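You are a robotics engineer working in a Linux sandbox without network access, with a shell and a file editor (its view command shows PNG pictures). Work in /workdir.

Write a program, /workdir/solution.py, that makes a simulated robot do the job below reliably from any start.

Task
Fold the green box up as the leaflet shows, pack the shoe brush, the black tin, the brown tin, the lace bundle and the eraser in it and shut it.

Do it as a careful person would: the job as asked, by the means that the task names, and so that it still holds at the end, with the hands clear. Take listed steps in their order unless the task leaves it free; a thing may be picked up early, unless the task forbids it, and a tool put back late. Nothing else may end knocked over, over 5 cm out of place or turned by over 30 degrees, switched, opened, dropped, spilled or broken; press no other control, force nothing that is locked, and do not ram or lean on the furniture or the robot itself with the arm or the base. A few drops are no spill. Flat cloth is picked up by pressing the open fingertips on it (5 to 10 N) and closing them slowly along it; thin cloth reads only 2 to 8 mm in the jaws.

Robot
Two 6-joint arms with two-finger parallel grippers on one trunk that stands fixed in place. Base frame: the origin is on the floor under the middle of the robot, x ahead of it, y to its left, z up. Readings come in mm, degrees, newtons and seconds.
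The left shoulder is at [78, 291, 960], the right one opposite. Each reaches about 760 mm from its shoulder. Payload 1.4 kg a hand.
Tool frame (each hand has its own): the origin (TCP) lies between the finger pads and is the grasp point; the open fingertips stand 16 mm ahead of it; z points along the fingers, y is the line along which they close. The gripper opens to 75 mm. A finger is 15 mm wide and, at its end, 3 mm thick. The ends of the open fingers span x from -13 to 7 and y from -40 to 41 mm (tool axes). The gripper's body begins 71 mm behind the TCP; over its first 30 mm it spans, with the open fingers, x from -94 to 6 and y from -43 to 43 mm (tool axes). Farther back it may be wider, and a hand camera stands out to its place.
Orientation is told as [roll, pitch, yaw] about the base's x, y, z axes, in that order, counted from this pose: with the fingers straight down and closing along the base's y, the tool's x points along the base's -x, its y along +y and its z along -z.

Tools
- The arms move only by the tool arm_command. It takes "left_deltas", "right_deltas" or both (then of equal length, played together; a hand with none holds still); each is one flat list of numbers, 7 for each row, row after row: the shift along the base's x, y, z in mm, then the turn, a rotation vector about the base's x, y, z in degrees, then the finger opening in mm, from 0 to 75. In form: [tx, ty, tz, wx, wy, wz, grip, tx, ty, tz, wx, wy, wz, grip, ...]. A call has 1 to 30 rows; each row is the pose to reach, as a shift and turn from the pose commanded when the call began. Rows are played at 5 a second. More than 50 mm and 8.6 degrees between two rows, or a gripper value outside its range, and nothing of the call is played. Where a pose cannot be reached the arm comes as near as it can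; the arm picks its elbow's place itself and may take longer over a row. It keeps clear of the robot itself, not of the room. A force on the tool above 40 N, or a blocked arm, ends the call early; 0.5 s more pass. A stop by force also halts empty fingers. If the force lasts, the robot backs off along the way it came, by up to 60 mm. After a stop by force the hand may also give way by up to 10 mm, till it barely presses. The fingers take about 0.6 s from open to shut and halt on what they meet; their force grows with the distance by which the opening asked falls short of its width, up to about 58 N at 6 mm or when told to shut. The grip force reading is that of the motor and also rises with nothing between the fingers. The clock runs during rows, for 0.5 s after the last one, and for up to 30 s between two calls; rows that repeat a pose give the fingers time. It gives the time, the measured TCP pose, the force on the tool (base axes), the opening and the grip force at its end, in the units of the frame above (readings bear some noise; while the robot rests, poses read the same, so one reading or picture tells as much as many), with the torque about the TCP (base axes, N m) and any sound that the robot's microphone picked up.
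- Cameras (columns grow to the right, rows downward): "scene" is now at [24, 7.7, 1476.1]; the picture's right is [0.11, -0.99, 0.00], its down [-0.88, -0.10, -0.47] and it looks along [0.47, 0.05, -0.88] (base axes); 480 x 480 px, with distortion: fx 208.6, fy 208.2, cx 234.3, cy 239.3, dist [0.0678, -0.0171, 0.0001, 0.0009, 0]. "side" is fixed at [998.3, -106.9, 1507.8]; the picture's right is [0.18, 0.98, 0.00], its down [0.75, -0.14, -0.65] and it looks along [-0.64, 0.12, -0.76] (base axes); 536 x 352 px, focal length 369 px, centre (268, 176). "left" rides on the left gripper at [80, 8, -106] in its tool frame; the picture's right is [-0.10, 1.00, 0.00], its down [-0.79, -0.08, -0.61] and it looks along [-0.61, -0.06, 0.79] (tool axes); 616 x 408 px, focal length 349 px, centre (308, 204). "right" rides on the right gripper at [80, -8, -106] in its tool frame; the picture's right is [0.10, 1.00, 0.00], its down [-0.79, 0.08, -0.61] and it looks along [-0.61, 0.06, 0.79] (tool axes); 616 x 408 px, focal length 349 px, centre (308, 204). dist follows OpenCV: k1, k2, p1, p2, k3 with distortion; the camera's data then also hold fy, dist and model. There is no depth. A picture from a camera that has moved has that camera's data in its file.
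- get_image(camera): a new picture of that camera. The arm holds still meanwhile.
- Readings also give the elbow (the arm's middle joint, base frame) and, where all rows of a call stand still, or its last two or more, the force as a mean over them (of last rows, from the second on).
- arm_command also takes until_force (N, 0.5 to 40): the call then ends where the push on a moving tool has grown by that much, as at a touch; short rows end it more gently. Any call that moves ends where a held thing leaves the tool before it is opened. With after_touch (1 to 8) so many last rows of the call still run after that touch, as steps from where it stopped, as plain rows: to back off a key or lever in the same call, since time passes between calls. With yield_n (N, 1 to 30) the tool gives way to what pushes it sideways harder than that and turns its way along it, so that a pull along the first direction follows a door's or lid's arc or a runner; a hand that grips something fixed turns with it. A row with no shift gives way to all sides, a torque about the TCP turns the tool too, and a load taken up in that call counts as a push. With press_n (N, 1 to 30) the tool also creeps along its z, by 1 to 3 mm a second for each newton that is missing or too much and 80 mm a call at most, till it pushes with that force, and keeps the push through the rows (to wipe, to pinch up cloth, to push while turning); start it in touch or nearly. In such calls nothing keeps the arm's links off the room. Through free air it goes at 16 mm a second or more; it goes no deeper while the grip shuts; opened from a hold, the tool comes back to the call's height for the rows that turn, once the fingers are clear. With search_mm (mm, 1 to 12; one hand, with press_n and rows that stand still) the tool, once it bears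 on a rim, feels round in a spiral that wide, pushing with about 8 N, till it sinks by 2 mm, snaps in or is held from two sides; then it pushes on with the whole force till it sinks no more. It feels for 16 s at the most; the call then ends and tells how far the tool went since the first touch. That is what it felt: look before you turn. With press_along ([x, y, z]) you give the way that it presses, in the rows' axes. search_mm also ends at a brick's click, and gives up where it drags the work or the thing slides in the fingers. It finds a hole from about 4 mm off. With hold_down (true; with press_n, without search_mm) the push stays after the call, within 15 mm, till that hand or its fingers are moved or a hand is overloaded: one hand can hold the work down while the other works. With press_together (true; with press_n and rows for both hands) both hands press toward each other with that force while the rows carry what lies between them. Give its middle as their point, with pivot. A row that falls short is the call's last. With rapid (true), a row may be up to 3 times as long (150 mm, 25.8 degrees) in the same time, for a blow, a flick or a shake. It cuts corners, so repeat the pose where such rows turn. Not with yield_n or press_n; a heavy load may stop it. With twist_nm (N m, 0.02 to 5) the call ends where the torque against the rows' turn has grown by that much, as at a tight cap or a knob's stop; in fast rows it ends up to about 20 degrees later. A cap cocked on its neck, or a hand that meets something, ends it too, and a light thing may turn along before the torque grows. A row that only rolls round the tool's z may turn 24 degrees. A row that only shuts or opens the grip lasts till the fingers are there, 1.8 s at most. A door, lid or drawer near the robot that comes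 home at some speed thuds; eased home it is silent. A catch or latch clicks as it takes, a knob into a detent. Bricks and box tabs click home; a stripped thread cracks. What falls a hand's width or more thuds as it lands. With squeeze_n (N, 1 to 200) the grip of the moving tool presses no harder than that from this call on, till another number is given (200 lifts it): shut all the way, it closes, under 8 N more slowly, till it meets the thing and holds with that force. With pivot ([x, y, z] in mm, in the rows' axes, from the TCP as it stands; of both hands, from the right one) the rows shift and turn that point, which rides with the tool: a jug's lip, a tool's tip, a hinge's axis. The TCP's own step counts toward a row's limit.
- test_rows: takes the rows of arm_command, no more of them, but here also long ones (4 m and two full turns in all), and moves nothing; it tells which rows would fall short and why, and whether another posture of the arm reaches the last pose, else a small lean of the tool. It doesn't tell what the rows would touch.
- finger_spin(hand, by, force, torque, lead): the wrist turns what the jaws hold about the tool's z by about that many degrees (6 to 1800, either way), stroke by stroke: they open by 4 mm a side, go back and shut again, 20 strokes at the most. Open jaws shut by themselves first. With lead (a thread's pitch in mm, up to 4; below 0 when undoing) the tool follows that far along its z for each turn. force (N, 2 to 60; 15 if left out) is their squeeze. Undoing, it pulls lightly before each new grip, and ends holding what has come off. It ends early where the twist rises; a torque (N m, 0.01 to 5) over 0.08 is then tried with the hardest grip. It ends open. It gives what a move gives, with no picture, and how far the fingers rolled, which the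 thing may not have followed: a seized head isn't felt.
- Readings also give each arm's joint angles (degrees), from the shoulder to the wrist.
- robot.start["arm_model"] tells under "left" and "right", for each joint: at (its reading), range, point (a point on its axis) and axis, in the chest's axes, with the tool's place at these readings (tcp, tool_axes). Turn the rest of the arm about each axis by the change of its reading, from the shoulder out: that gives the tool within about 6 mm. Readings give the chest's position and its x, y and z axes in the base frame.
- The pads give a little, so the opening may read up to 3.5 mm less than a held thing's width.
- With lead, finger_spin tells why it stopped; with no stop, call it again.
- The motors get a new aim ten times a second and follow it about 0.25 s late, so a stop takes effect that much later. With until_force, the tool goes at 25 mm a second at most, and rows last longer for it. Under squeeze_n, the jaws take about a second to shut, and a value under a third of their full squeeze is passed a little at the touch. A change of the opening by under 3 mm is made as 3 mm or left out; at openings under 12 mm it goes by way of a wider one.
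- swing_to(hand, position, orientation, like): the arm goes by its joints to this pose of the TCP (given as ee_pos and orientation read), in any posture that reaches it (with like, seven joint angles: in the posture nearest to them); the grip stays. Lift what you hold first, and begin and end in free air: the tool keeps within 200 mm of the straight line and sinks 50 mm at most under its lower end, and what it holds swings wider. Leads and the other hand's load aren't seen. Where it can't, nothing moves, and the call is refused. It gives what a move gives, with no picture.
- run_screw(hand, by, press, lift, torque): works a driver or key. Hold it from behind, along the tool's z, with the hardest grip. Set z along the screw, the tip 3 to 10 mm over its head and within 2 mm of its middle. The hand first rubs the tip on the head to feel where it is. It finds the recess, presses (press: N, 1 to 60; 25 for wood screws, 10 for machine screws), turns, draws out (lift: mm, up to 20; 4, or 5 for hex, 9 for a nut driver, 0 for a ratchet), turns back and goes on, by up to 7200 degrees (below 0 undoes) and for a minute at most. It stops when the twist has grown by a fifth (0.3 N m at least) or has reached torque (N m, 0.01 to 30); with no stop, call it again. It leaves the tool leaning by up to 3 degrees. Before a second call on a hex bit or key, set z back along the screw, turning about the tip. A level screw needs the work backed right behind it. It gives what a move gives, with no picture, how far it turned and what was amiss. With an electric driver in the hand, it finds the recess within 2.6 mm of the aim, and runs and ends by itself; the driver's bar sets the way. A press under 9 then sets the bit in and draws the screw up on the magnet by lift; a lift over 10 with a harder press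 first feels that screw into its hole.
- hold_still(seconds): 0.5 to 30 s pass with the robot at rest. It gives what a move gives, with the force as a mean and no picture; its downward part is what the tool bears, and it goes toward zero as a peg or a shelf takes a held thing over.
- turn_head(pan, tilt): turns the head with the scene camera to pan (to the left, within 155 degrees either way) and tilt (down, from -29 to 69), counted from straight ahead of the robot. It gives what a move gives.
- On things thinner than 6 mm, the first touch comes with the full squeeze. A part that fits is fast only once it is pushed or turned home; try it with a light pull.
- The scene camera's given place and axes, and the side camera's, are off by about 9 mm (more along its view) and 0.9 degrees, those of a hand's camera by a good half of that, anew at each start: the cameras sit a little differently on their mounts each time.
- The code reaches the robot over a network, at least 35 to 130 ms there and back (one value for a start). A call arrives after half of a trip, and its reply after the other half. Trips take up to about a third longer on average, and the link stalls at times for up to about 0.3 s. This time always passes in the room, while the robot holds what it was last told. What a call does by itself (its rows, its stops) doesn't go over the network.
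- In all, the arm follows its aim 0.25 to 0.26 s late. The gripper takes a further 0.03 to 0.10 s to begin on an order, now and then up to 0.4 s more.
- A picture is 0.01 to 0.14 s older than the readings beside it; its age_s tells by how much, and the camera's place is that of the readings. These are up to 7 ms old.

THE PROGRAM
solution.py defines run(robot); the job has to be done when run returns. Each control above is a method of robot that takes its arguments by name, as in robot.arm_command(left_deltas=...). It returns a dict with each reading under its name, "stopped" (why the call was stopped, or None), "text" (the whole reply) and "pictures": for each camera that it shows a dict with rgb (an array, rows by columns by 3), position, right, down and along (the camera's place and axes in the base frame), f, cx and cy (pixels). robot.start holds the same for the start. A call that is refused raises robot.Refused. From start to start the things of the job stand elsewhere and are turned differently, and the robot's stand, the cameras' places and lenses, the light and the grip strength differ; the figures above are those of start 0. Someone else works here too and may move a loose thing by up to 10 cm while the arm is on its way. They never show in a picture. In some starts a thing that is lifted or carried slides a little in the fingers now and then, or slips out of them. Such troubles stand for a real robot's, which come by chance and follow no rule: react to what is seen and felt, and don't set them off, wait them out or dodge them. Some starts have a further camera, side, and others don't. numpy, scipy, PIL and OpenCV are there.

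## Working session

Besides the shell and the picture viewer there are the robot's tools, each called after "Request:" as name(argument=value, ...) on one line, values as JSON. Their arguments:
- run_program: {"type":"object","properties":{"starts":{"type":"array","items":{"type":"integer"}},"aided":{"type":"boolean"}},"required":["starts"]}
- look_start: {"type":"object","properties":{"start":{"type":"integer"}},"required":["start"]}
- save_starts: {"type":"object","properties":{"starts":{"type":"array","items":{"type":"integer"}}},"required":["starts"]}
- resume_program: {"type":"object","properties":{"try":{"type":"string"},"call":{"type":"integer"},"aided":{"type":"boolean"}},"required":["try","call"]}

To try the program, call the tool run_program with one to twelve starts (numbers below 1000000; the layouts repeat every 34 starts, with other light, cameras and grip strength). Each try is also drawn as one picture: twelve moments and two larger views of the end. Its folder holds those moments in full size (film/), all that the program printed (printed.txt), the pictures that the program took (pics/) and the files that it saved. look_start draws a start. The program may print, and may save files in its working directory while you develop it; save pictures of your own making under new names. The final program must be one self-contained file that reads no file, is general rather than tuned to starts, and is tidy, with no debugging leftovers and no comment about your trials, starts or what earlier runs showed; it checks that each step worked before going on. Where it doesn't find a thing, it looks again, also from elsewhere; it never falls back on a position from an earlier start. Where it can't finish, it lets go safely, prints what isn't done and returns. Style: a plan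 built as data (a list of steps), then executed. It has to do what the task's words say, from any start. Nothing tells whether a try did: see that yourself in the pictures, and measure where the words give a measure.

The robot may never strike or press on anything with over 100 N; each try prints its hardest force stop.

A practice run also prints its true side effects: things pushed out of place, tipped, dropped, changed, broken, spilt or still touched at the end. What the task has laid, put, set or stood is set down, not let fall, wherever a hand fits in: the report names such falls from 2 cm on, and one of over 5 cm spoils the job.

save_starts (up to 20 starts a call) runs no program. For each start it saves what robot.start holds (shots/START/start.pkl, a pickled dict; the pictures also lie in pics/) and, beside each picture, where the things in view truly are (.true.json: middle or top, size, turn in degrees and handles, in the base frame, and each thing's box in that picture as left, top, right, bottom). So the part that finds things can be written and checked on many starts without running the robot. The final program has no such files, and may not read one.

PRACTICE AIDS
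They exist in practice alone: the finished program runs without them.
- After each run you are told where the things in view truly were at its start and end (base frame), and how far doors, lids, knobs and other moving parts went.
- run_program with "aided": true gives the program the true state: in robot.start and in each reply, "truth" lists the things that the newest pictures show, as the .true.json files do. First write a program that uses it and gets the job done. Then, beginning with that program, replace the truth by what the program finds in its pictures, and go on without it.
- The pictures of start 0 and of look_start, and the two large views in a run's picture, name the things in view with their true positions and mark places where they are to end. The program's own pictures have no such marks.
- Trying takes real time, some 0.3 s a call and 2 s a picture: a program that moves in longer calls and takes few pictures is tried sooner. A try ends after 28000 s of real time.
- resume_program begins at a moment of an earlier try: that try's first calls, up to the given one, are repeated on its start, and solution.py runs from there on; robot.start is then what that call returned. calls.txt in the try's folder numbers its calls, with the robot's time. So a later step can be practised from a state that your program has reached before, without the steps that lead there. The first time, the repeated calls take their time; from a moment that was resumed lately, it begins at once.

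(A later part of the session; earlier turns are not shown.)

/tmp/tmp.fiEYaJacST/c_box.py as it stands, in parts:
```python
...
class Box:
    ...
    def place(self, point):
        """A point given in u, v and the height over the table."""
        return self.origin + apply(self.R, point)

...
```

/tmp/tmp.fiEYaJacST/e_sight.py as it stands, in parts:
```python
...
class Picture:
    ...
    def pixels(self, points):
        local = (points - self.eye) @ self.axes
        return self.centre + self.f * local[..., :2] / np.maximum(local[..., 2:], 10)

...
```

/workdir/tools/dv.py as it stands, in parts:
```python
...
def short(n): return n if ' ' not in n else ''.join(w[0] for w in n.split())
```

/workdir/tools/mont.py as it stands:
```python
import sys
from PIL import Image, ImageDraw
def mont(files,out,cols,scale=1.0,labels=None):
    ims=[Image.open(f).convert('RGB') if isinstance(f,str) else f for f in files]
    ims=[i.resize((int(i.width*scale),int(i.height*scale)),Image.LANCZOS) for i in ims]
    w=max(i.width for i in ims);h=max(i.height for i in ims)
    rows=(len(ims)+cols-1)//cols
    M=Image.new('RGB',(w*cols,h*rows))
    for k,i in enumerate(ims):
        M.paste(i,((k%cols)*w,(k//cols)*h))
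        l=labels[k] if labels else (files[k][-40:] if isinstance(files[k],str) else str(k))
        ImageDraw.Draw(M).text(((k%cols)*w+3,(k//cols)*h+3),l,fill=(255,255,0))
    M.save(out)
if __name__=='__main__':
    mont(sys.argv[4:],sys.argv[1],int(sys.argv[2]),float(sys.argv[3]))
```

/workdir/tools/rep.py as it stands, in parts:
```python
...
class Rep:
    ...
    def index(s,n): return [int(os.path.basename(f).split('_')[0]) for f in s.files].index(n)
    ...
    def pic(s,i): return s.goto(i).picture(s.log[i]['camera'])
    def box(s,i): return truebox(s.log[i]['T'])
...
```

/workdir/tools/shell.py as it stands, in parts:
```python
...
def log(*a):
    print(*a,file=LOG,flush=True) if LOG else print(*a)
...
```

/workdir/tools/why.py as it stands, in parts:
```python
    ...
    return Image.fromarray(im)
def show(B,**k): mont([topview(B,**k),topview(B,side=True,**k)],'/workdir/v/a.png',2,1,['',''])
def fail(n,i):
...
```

```bash
cd /workdir; sed -n 1,62p src/c_box.py; for n in 24 26 6; do echo "== $n"; sed -n '/^20 shut/,$p' runs/083_start$n/log.txt | grep -v 'spot\|miss' | sed 's/np.float64//g' | grep -A7 'go.*shutting' | grep -v 'see\|^--' | cut -c1-130 | head -24; done; cat /tmp/dryall.txt | cut -c1-330
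```

```text
# ---------------------------------------------------------------- the box

CARD = 3.0


def rectangle(u, v0, v1):
    return [(-u, v0), (u, v0), (u, v1), (-u, v1)]


def blank():
    """Each panel of the flat blank: its parent, the way out from its crease, the crease's distance, its outline.

    u runs from the base's middle to the right side, v to the lid. Folding the base tips the box onto its back.
    """
    tabs = [(-95.5, -203.3), (-73, -203.3), (-72, -206.3), (-41, -206.3), (-40, -203.3)]
    panels = {
        "base": (None, -Y, -91.5, rectangle(101.5, -91.5, 91.5)),
        "front": ("base", -Y, 91.5, rectangle(101.5, -144.5, -91.5)),
        "top": ("front", -Y, 144.5, [(-98.3, -151.5), (98.3, -151.5), (101.5, -144.5), (-101.5, -144.5)]),
        "inner": ("top", -Y, 151.5, tabs + [(-u, v) for u, v in tabs[::-1]] + [(98.3, -151.5), (-98.3, -151.5)]),
        "back": ("base", Y, 91.5, rectangle(101.5, 91.5, 144.5)),
        "lid": ("back", Y, 144.5, rectangle(97, 144.5, 317.5)),
        "tuck": ("lid", Y, 317.5, [(-92, 317.5), (92, 317.5), (80, 362), (-80, 362)]),
    }
    ear = np.array([(104.5, 88), (152.3, 88), (152.3, 129), (143, 148), (104.5, 148)])
    wing = np.array([(97, 150), (106, 152.5), (113, 157), (124, 169), (132, 181.5), (141.7, 200), (141.7, 293.5),
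                     (97, 310.5)])
    for side, s in (("left", -1), ("right", 1)):
        panels[side] = ("base", s * X, 101.5, np.array([(101.5, -88), (154.4, -88), (154.4, 88), (101.5, 88)]) * [s, 1])
        panels[side + " front ear"] = (side, -Y, 88, ear * [s, -1])
        panels[side + " back ear"] = (side, Y, 88, ear * [s, 1])
        panels[side + " wing"] = ("lid", s * X, 97, wing * [s, 1])
    return {name: (*p[:3], np.c_[p[3], np.zeros(len(p[3]))]) for name, p in panels.items()}


PANELS = blank()
AXES = {name: cross(panel[1], Z) for name, panel in PANELS.items()}
EDGES = {name: np.concatenate([np.linspace(a, b, int(norm(b - a) / 40) + 1, endpoint=False)
                               for a, b in zip(p[3], np.roll(p[3], -1, 0))]) for name, p in PANELS.items()}


def family(name):
    """A panel and all that hangs on it."""
    names = [name]
    for other, panel in PANELS.items():
        if panel[0] in names:
            names.append(other)
    return names


class Box:
    """Where the box stands and how far each crease is folded."""

    def __init__(self, x, y, yaw, folds=()):
        self.x, self.y, self.yaw = self.where = np.array([x, y, yaw], float)
        self.folds = {**dict.fromkeys(PANELS, 0.), **dict(folds)}
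        self.R, self.origin = rot(yaw * Z), np.array([x, y, TABLE])
        self.frames = {None: (self.R, self.origin + CARD / 2 * Z)}
        for name, (parent, out, distance, _) in PANELS.items():
            R, t = self.frames[parent]
            turned = R @ rot(AXES[name] * self.folds[name])
            self.frames[name] = turned, t + (R - turned) @ out * distance
== 24
  go l25 [shutting, -50, -1, 15, -20] (array([ 90., -89.]), 487)
    #982 l lag [ 0.3 -0.5  2. ] g74.8
    #985 l lag [-1.7  4.7  1.1] g74.8 lid=64
    #990 l lag [-3. 12.  3.] g30.8 [390. 193.  16.] lid=78 tuck=80
    #992 l lag [ -2.7  10.  -24.7] g30.8 lid=79
    #996 l lag [-0.1 -0.4 -0.8] g74.7 lid=49 tuck=61
shut the lid: the lid does not follow the fingers
  go l26 [shutting, 50, -1, 15, -20] (array([-90., -89.]), 487)
    #1013 l lag [ 1.3 -1.8  2.2] g74.7 lbe=88
    #1015 l lag [ -3.4 -14.7 -23.3] g75.2 [399. 189.  11.] lid=58 tuck=57 rw=97
shut the lid: the lid does not follow the fingers
    #1017 r lag [ 6.   0.3 -0.6] g0.0
    #1019 r lag [5.8 0.9 0.1] g0.0 right=91
  go l25 [shutting, -50, -1, 15, -5] (array([ 90., -89.]), 487)
    #1035 l lag [ 1.8 -0.5  2.8] g74.7 [395. 187.  10.] lid=48 rbe=88 rw=94
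    #1037 l lag [  3.2 -63.7 -18.4] g75.0 [394. 184.  12.] lid=57
shut the lid: the lid does not follow the fingers
    #1039 l lag [ 1.6 -4.6 -0.8] g74.7
    #1041 l lag [ 1.4 -2.2 -1. ] g74.7
    #1043 r lag [ 0.4 -0.  -1.2] g0.0
    #1045 r lag [1.9 1.1 3.5] g0.0
  go l25 [shutting, 50, -1, 15, -5] (array([-60., -89.]), 487)
pressing(self.box, hold, -f * Z) for f in (3, force)] for hand, hold in holds.items()}, step=3)
    ~~~~~~~~~^^^^^^^^^^^^^^^^^^^^^^^^^^^^^^^^^^^^^^^^^^^^^^^^^^^^^^^^^^^^^^^^^^^^^^^^^^^^^^^^^^^^^^^^^^^^^^^^^^^^^^^^
== 26
  go l24 [shutting, -50, -1, 15, -5] (array([ 90., -89.]), 487)
    #1036 l lag [2.6 1.1 1.6] g74.6
    #1039 l lag [-0.   5.9  0.8] g74.6 lid=64
    #1044 l lag [-0.7 13.7  3.7] g32.8 [367. 163.  19.] lid=78 tuck=83
    #1046 l lag [-1.2 12.8 -1.9] g30.4 [365. 171.  17.] lid=84 tuck=58
    #1048 l lag [ -0.2   1.6 -18.1] g54.2 lid=87 tuck=49
    #1050 l lag [ -0.2   2.  -18. ] g54.1
  go l25 [shutting, 50, -1, 15, -20] (array([-90., -89.]), 503)
    #1075 l lag [-1.4 -0.3  1. ] g75.0 [362. 178.  15.] back=52 lid=52 tuck=68
    #1077 l lag [ -8.8 -46.5 -33.8] g75.0 [374. 169.   8.] lid=58
shut the lid: the lid does not follow the fingers
    #1079 l lag [-1.4 -2.7 -2.3] g75.0
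    #1081 l lag [-1.1  0.4 -2.6] g75.0 lid=54
    #1083 r lag [-2.5 -0.8 -1. ] g0.0
  go l22 [shutting, 50, -1, 15, -5] (array([-60., -89.]), 341)
    #1102 l lag [ 0.4 -0.8  1.2] g75.0
    #1104 l lag [ -1.7 -56.3 -35.8] g75.0 [378. 166.   6.] lid=58
shut the lid: the lid does not follow the fingers
    #1106 l lag [-1.4 -3.4 -3.3] g75.0
    #1108 l lag [ 1.3 -1.1 -4.4] g75.0 lid=52
    #1110 r lag [-1.3  0.1 -1.3] g0.0
  go l24 [shutting, -50, -1, 15, -20] (array([ 90., -89.]), 488)
    #1127 l lag [ 1.3 -0.9  1.4] g75.0
    #1129 l lag [  2.6 -64.4 -23.4] g75.0 [377. 164.   7.] lid=58 lw=89
== 6
  go l21 [shutting, 0, -1, 15, -20] (array([-90., -89.]), 347)
    #1166 l lag [0.8 0.9 2.3] g74.5
    #1169 l lag [2.7 3.6 3.9] g74.5 lid=63
    #1173 l lag [ 0.5 11.8  3.2] g34.6 lid=76 tuck=92
    #1175 l lag [-0.5  8.9 -2.2] g31.8 [418. 205.  -3.] lid=86
    #1177 l lag [  1.9  -6.8 -16.9] g54.2 [418. 199.  -3.]
    #1179 l lag [  1.6  -6.8 -17.1] g53.9
  go l23 [shutting, 50, -1, 0, -20] (array([-60., -89.]), 490)
    #1200 l lag [0.6 1.2 3.3] g53.9 back=87 lbe=89 rbe=89
    #1205 l lag [  0.7  -2.1 -16.6] g53.5
    #1208 l lag [-1.  -0.6 -1.1] g53.9
  go l24 [shutting, 50, -1, 0, -5] (array([-90., -89.]), 489)
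    #1224 l lag [ 1.  -1.8  1. ] g53.9
    #1228 l lag [  1.3  -7.  -16.3] g53.5
    #1231 l lag [-0.7 -4.5 -0.3] g53.9
  go l24 [shutting, 0, -1, 0, -20] (array([-90., -89.]), 490)
    #1245 l lag [ 1.4 -2.3  1.2] g53.9
    #1249 l lag [  1.5  -6.4 -16.1] g53.5
    #1252 l lag [-0.3 -4.1 -1. ] g53.9

1) 0: l30 | 1: l29 | 2: l30 | 3: r18 | 4: l19 | 5: r30 | 6: l18 | 7: r23 | 8: r20 | 9: >110,-52,-9 r30 r25 | 10: l28 | 11: l24 | 12: l20 >-7,7,7 r30 l18 | 13: l20 l18 | 14: >9,-33,23 l28 r23 | 15: l20/36 | 16: l15/42 | 17: r20/53 | 18: >-37,-50,-3 l27 r24/7 | 19: r10/16 | 20: >-38,46,-56 l27 l25 | cpu 83 rows 3515 MB 254
3) 0: l30 | 1: l29 | 2: l30 | 3: r17 | 4: l19 l19 | 5: l19 | 6: l18 | 7: >-38,-105,-85 l30 r29 | 8: >56,58,31 l30 r23 | 9: >96,-41,24 l30 r27 | 10: l28 | 11: l20 | 12: l10 >-29,-32,7 r30 l18 | 13: l18 | 14: >26,57,-27 l30 l23 | 15: l15/37 | 16: l28/35 | 17: l13/56 | 18: r10/36 | 19: r13/28 | 20: l24 | cpu 80 rows 3527 MB 257
4) 0: l30 | 1: l30 | 2: l30 | 3: r15 | 4: l18 | 5: r30 | 6: l26 | 7: r23 | 8: r16 | 9: >99,-17,11 l30 r28 | 10: >41,-18,56 l30 l30 | 11: >-50,21,-89 l30 l23 | 12: l20 l13 | 13: l20 l18 | 14: >-12,11,36 l27 r25 | 15: >-96,-88,10 l28 r18/20 (44)| 16: l17/49 | 17: r5/56 | 18: r22/7 | 19: r16/28 | 20: >39,32,30 l30 l26 | cpu 112 row
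9) 0: l30 | 1: l20 | 2: >11,17,41 l30 l30 | 3: r18 | 4: l19 l19 | 5: r24 | 6: l14 | 7: >-30,-100,-61 l30 r28 | 8: >74,56,28 l30 r23 | 9: >23,8,-39 l30 l29 | 10: l27 | 11: l18 | 12: >37,-40,45 r30 l20 l18 | 13: l10 | 14: >25,64,-19 l30 l23 | 15: l27/29 | 16: l30/28 | 17: l24/42 | 18: l10/22 | 19: l16/35 | 20: l24 | cpu 79 rows 38
11) 0: l30 | 1: l29 | 2: l30 | 3: r17 | 4: l19 l19 | 5: r19 | 6: l15 | 7: >-24,-51,-67 l30 r27 | 8: >70,-31,15 l30 r23 | 9: >-33,-32,-38 l30 l27 | 10: >-2,-3,2 l30 l20 | 11: l20 | 12: >77,21,34 l30 l20 l18 | 13: l12 | 14: >23,41,-20 r30 l22 | 15: l17/29 | 16: l23/42 | 17: r11/56 | 18: r16/29 | 19: r15/29 | 20: l25 | cpu 80 rows 
13) 0: l30 | 1: l29 | 2: l30 | 3: r21 | 4: l19 l19 | 5: r26 | 6: l14 | 7: r16 | 8: r20 | 9: >155,-46,-8 l30 r29 | 10: l23 | 11: l19 | 12: l9 >49,59,29 l30 l18 | 13: >54,43,3 r30 l20 l18 | 14: >-32,12,-31 l30 l22 | 15: r26/28 | 16: l31/28 | 17: r28/42 | 18: r17/21 | 19: r15/21 | 20: l25 | cpu 38 rows 3514 MB 254
15) 0: l30 | 1: l17 | 2: >11,-56,30 l30 l30 | 3: r16 | 4: l19 | 5: r24 | 6: l18 | 7: >38,22,-21 r30 r24 | 8: r23 | 9: >99,-15,47 l30 l21 l27 | 10: l25 | 11: >-76,-125,47 l30 r21 | 12: r20 >20,-3,-13 l30 r18 | 13: >-43,-5,-18 l30 r20 >12,-3,-13 l30 r18 | 14: >47,20,32 l30 r26 | 15: >0,101,50 l30 l27/22 | 16: l18/49 | 17: l24/49 |
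16) 0: >-85,-71,-27 l30 | 1: l29 | 2: >36,-7,4 l30 l30 | 3: r15 | 4: l19 | 5: r30 | 6: l26 | 7: r24 | 8: r18 | 9: >68,-16,3 r30 l18 | 10: >-30,-8,5 r30 l12 (29)| 11: l12 | 12: >188,-171,50 l11 l20 l18 | 13: >-11,-26,49 l30 r20 r18 | 14: >-33,1,91 l22 r26 | 15: l16/37 | 16: ! to pack the black tin ! to pack the black tin FAIL the
18) 0: l30 | 1: l29 | 2: >18,-4,11 l30 l30 | 3: r18 | 4: l19 l21 | 5: r28 | 6: l19 | 7: r19 | 8: r20 | 9: >168,-33,0 l30 r28 | 10: >20,43,72 l30 l30 | 11: >-12,11,-86 l30 l22 | 12: >27,-18,6 l30 l20 l18 | 13: l20 l18 | 14: >-59,31,21 l28 r23 | 15: >-79,-83,-32 l28 r26/21 (33)| 16: r32/28 | 17: r34/7 | 18: r10/53 | 19: r16/29 | 2
19) 0: l30 | 1: l29 | 2: l26 | 3: r16 | 4: l18 | 5: l18 | 6: l30 | 7: r23 | 8: r23 | 9: >-8,-168,-48 r30 l27 | 10: l29 | 11: l19 | 12: >3,73,28 l30 l20 >27,-3,17 r30 l18 | 13: >44,-6,-2 l30 l20 l18 | 14: >-6,-20,37 l28 r25 | 15: >-72,9,9 l28 l23/49 (35)| 16: l24/35 | 17: l5/58 | 18: r18/14 | 19: r16/29 | 20: >45,-73,-20 l27 r26 
21) 0: l30 | 1: l29 | 2: l28 | 3: >-30,-2,30 l30 r23 | 4: l19 | 5: r20 | 6: >74,-5,-32 l30 l30 | 7: r21 | 8: r12 | 9: >103,-79,8 r30 r28 | 10: >-32,-3,-14 r30 l28 | 11: l17 | 12: >2,10,8 r30 l20 >-28,18,14 l30 l18 | 13: >57,-6,-4 r30 l20 l18 | 14: >23,38,33 l28 r22 | 15: l13/36 | 16: r12/49 | 17: r23/49 | 18: l19/28 | 19: >-115,
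22) 0: l30 | 1: l28 | 2: l26 | 3: r15 | 4: l18 | 5: r19 | 6: l30 | 7: r24 | 8: r23 | 9: >-38,-125,-50 l30 l28 | 10: l11 | 11: l22 | 12: >44,23,38 l30 l20 l10 | 13: >59,70,-16 r30 l20 >8,-13,6 l30 l18 | 14: l22 | 15: l22/28 | 16: l27/35 | 17: l16/53 | 18: l21/22 | 19: >-88,-39,-17 r29 r10/29 | 20: l23 | cpu 55 rows 3665 MB 257
23) 0: l30 | 1: l30 | 2: l30 | 3: r14 | 4: l19 l22 | 5: l19 l21 | 6: l18 | 7: >-88,-109,-69 l30 r26 | 8: >100,107,34 l30 r23 | 9: >55,-29,46 l30 l25 | 10: l24 | 11: >-5,0,-77 l30 l22 | 12: >-34,-63,7 l30 l20 l18 | 13: l18 | 14: >-17,-7,15 l28 r23 | 15: l20/29 | 16: l14/49 | 17: r16/53 | 18: l10/22 | 19: l16/42 | 20: >-56,-25,33 
25) 0: l30 | 1: l29 | 2: l30 | 3: r20 | 4: l19 l23 | 5: r30 | 6: l25 l19 | 7: r21 | 8: r20 | 9: >107,-81,1 r30 r28 | 10: >-118,-33,-26 r30 l28 | 11: l20 | 12: >30,-2,31 r30 l20 >62,36,22 l26 l18 | 13: l15 | 14: >-25,63,-36 r30 l23 | 15: r26/16 | 16: r30/28 | 17: r23/42 | 18: r20/14 | 19: r16/28 | 20: l24 | cpu 58 rows 3689 MB 30
27) 0: l30 | 1: l30 | 2: l30 | 3: >-79,-73,14 l30 r23 | 4: l19 | 5: r19 | 6: >102,82,-24 l30 l30 | 7: >-40,-21,-25 l30 r24 | 8: r19 | 9: >-35,-85,-45 l30 l27 | 10: l30 | 11: l22 | 12: >79,-21,53 l30 l20 l18 | 13: >57,60,15 l30 l20 l18 | 14: >-8,18,-29 l28 l23 | 15: l26/28 | 16: l30/28 | 17: l24/42 | 18: l11/16 | 19: l16/35 | 20:
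28) 0: l30 | 1: l29 | 2: l23 | 3: r15 | 4: l18 | 5: r18 | 6: l26 | 7: >-48,-60,-30 l30 r28 | 8: >28,147,34 l30 r22 | 9: >7,-191,-59 l30 l28 | 10: l12 | 11: l22 | 12: >88,34,46 l30 l20 l9 | 13: l18 | 14: >5,30,-31 r30 l24 | 15: l17/29 | 16: l23/42 | 17: l16/58 | 18: l20/16 | 19: r15/29 | 20: l26 | cpu 81 rows 3624 MB 256
31) 0: l24 | 1: l21 | 2: l27 | 3: r16 | 4: l18 | 5: r30 | 6: l30 | 7: >-65,-21,-14 r30 r29 | 8: r19 | 9: >117,-26,15 r30 r24 | 10: l28 | 11: l22 | 12: l20 >-15,-16,9 r30 l18 | 13: l18 | 14: >42,61,-26 l30 l23 | 15: l24/42 | 16: l27/35 | 17: l16/53 | 18: l19/28 | 19: >-81,-87,4 l30 r10/29 | 20: >-25,33,-12 r30 l25 | cpu 73 rows 3
32) 0: l14 | 1: >-12,-41,5 l29 | 2: l30 | 3: r15 | 4: l19 | 5: l19 l19 | 6: l21 | 7: >-88,-84,-58 l30 r28 | 8: >34,17,52 l30 r20 | 9: >142,4,0 l30 r28 | 10: l28 | 11: l23 | 12: l20 >-5,-7,7 r30 l18 | 13: l20 l18 | 14: >-13,49,-31 l30 l23 | 15: l26/35 | 16: l27/35 | 17: l23/49 | 18: l10/21 | 19: l16/42 | 20: l25 | cpu 80 rows 384
```

```bash
cd /workdir; cat > tools/t.py <<'E'
from rep import *
ims=[];L=[]
for run,calls in (('083_start20',(839,842,846,868)),('083_start8',(902,905,909,911)),('083_start7',(862,865,869,892))):
    R=Rep(run)
    for c in calls:
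        i=[e['call'] for e in R.log].index(c);P=R.pic(i);t=R.box(i);q=P.pixels(t.place((0,20,90)));x,y=np.int32(q)
        ims.append(Image.fromarray(np.uint8(255*(P.rgb/255)**.7)).crop((x-65,y-65,x+65,y+65)).resize((390,390),Image.LANCZOS));T=R.log[i]['T']
        L.append(f"{run[4:]} {c} "+' '.join(f"{short(n)}{t.folds[n]:.0f}" for n in('back','lid','tuck')))
        print(L[-1],{k[10:]:v.get('centre') for k,v in T.items() if k in('green box lid','green box lid flap')},[(( np.array(T[k]['centre'])-t.origin)@t.R).round() for k in('green box lid','green box lid flap')],[t.folds[n] for n in BACK_EARS+WINGS])
mont(ims,'/workdir/v/a.png',4,1,L)
E
./py tools/t.py | cut -c1-30,100-
```

```text
start20 839 back37 lid30 tuck6array([  0., 169., 113.]), array([ -0., 188., 209.])] [86.6, 88.0, 94.3, 93.9]
start20 842 back37 lid64 tuck6rray([ 0., 13., 93.]), array([ -0., -81., 117.])] [86.6, 88.0, 94.3, 93.9]
start20 846 back37 lid77 tuck8rray([ 0., 12., 80.]), array([  0., -79.,  85.])] [86.6, 88.0, 94.3, 93.8]
start20 868 back50 lid56 tuck6array([ -1.,  53., 120.]), array([  0., -22., 183.])] [86.6, 88.1, 92.3, 92.6]
start8 902 back37 lid31 tuck76rray([  1., 166., 114.]), array([  1., 181., 207.])] [88.0, 89.6, 93.2, 94.1]
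start8 905 back37 lid64 tuck76ray([ 0., 13., 93.]), array([ -0., -79., 114.])] [88.0, 89.6, 93.2, 94.1]
start8 909 back37 lid74 tuck10rray([-0., 12., 81.]), array([ -1., -72.,  86.])] [88.0, 89.6, 93.2, 94.1]
start8 911 back37 lid89 tuck10rray([ 0.,  7., 60.]), array([ -0., -75.,  43.])] [88.0, 89.6, 92.8, 94.1]
start7 862 back38 lid32 tuck64rray([  1., 164., 115.]), array([  1., 178., 212.])] [84.8, 87.3, 93.2, 93.4]
start7 865 back38 lid64 tuck64ay([-0., 13., 92.]), array([ -1., -82., 116.])] [84.8, 87.3, 93.2, 93.4]
start7 869 back38 lid78 tuck84ay([ 1., 12., 79.]), array([  0., -79.,  82.])] [84.8, 87.3, 93.1, 93.2]
start7 892 back38 lid56 tuck55ray([ -0.,  52., 119.]), array([  1., -25., 184.])] [86.5, 87.5, 92.4, 92.6]
```

View /workdir/v/a.png

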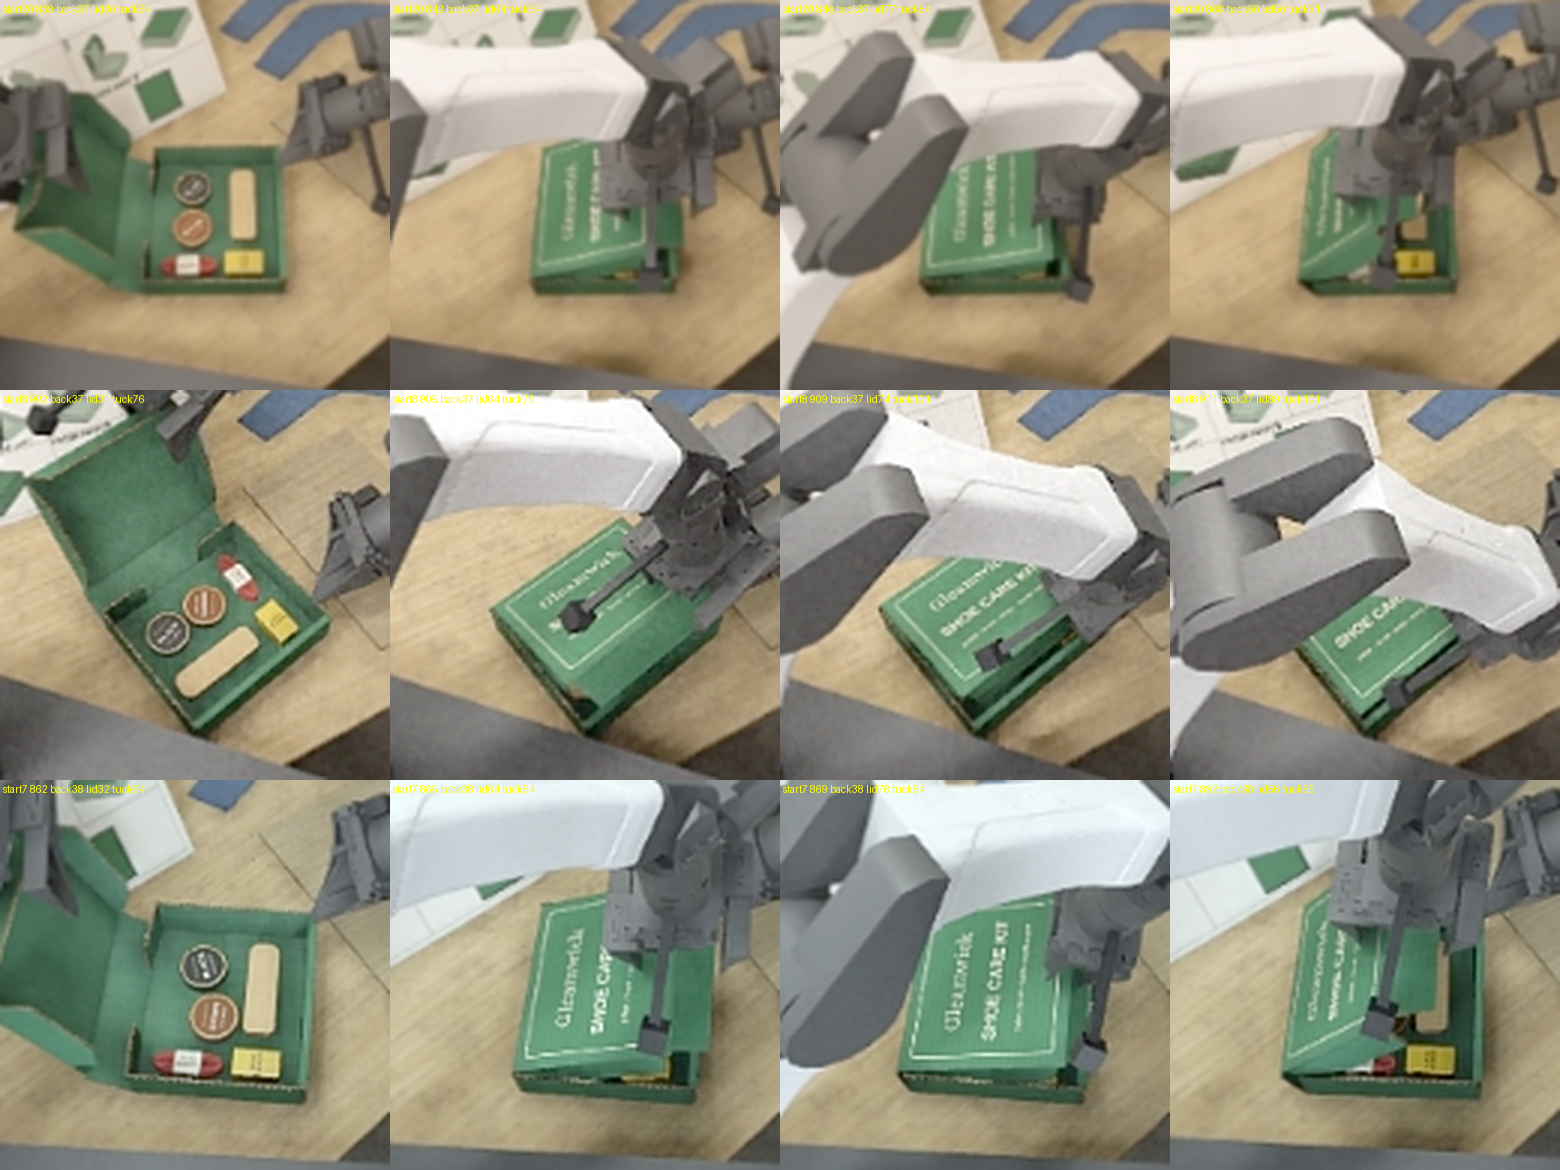

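```bash
cd /workdir; wc -c src/*; cat src/c_box.py
```

```text
  2280 src/a_geometry.py
  9593 src/b_arm.py
  4570 src/c_box.py
 13057 src/d_motion.py
 25293 src/e_sight.py
 14891 src/f_watching.py
 20118 src/g_folding.py
 20882 src/h_strokes.py
 11847 src/i_packing.py
 18076 src/j_job.py
  3718 src/k_plan.py
144325 total
# ---------------------------------------------------------------- the box

CARD = 3.0


def rectangle(u, v0, v1):
    return [(-u, v0), (u, v0), (u, v1), (-u, v1)]


def blank():
    """Each panel of the flat blank: its parent, the way out from its crease, the crease's distance, its outline.

    u runs from the base's middle to the right side, v to the lid. Folding the base tips the box onto its back.
    """
    tabs = [(-95.5, -203.3), (-73, -203.3), (-72, -206.3), (-41, -206.3), (-40, -203.3)]
    panels = {
        "base": (None, -Y, -91.5, rectangle(101.5, -91.5, 91.5)),
        "front": ("base", -Y, 91.5, rectangle(101.5, -144.5, -91.5)),
        "top": ("front", -Y, 144.5, [(-98.3, -151.5), (98.3, -151.5), (101.5, -144.5), (-101.5, -144.5)]),
        "inner": ("top", -Y, 151.5, tabs + [(-u, v) for u, v in tabs[::-1]] + [(98.3, -151.5), (-98.3, -151.5)]),
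        "back": ("base", Y, 91.5, rectangle(101.5, 91.5, 144.5)),
        "lid": ("back", Y, 144.5, rectangle(97, 144.5, 317.5)),
        "tuck": ("lid", Y, 317.5, [(-92, 317.5), (92, 317.5), (80, 362), (-80, 362)]),
    }
    ear = np.array([(104.5, 88), (152.3, 88), (152.3, 129), (143, 148), (104.5, 148)])
    wing = np.array([(97, 150), (106, 152.5), (113, 157), (124, 169), (132, 181.5), (141.7, 200), (141.7, 293.5),
                     (97, 310.5)])
    for side, s in (("left", -1), ("right", 1)):
        panels[side] = ("base", s * X, 101.5, np.array([(101.5, -88), (154.4, -88), (154.4, 88), (101.5, 88)]) * [s, 1])
        panels[side + " front ear"] = (side, -Y, 88, ear * [s, -1])
        panels[side + " back ear"] = (side, Y, 88, ear * [s, 1])
        panels[side + " wing"] = ("lid", s * X, 97, wing * [s, 1])
    return {name: (*p[:3], np.c_[p[3], np.zeros(len(p[3]))]) for name, p in panels.items()}


PANELS = blank()
AXES = {name: cross(panel[1], Z) for name, panel in PANELS.items()}
EDGES = {name: np.concatenate([np.linspace(a, b, int(norm(b - a) / 40) + 1, endpoint=False)
                               for a, b in zip(p[3], np.roll(p[3], -1, 0))]) for name, p in PANELS.items()}


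def family(name):
    """A panel and all that hangs on it."""
    names = [name]
    for other, panel in PANELS.items():
        if panel[0] in names:
            names.append(other)
    return names


class Box:
    """Where the box stands and how far each crease is folded."""

    def __init__(self, x, y, yaw, folds=()):
        self.x, self.y, self.yaw = self.where = np.array([x, y, yaw], float)
        self.folds = {**dict.fromkeys(PANELS, 0.), **dict(folds)}
        self.R, self.origin = rot(yaw * Z), np.array([x, y, TABLE])
        self.frames = {None: (self.R, self.origin + CARD / 2 * Z)}
        for name, (parent, out, distance, _) in PANELS.items():
            R, t = self.frames[parent]
            turned = R @ rot(AXES[name] * self.folds[name])
            self.frames[name] = turned, t + (R - turned) @ out * distance

    def folded(self, folds):
        return Box(self.x, self.y, self.yaw, {**self.folds, **folds})

    def place(self, point):
        """A point given in u, v and the height over the table."""
        return self.origin + apply(self.R, point)

    def on(self, name, point):
        """Where a point of the flat blank is now; its third value counts inward from the card's middle."""
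        R, t = self.frames[name]
        return t + apply(R, point)

    def crease(self, name):
        """A point on a panel's crease and the axis about which it folds."""
        return self.on(name, PANELS[name][1] * PANELS[name][2]), self.frames[name][0] @ AXES[name]

    def changed(self, change):
        """The box with its x, y, yaw and then each of its folds changed by so much."""
        return Box(*(self.where + change[:3]), {name: self.folds[name] + c for name, c in zip(PANELS, change[3:])})

    def rim(self):
        """Points along the edges of all panels."""
        return np.concatenate([self.on(name, points) for name, points in EDGES.items()])

    def carried(self, points, places):
        """Where these points would be if the box stood at each of the places (x, y, yaw)."""
        turn = yawed(places[:, 2] - self.yaw)
        return (points - self.origin) @ turn.swapaxes(1, 2) + (places * [1, 1, 0] + TABLE * Z)[:, None]

    def blocks(self, without=()):
        """The panels as obstacles."""
        spans = {name: (p[3].min(0), p[3].max(0)) for name, p in PANELS.items() if name not in without}
        return [(self.on(name, (a + b) / 2), self.frames[name][0], (b - a + CARD * Z) / 2) for name, (a, b) in spans.items()]
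```

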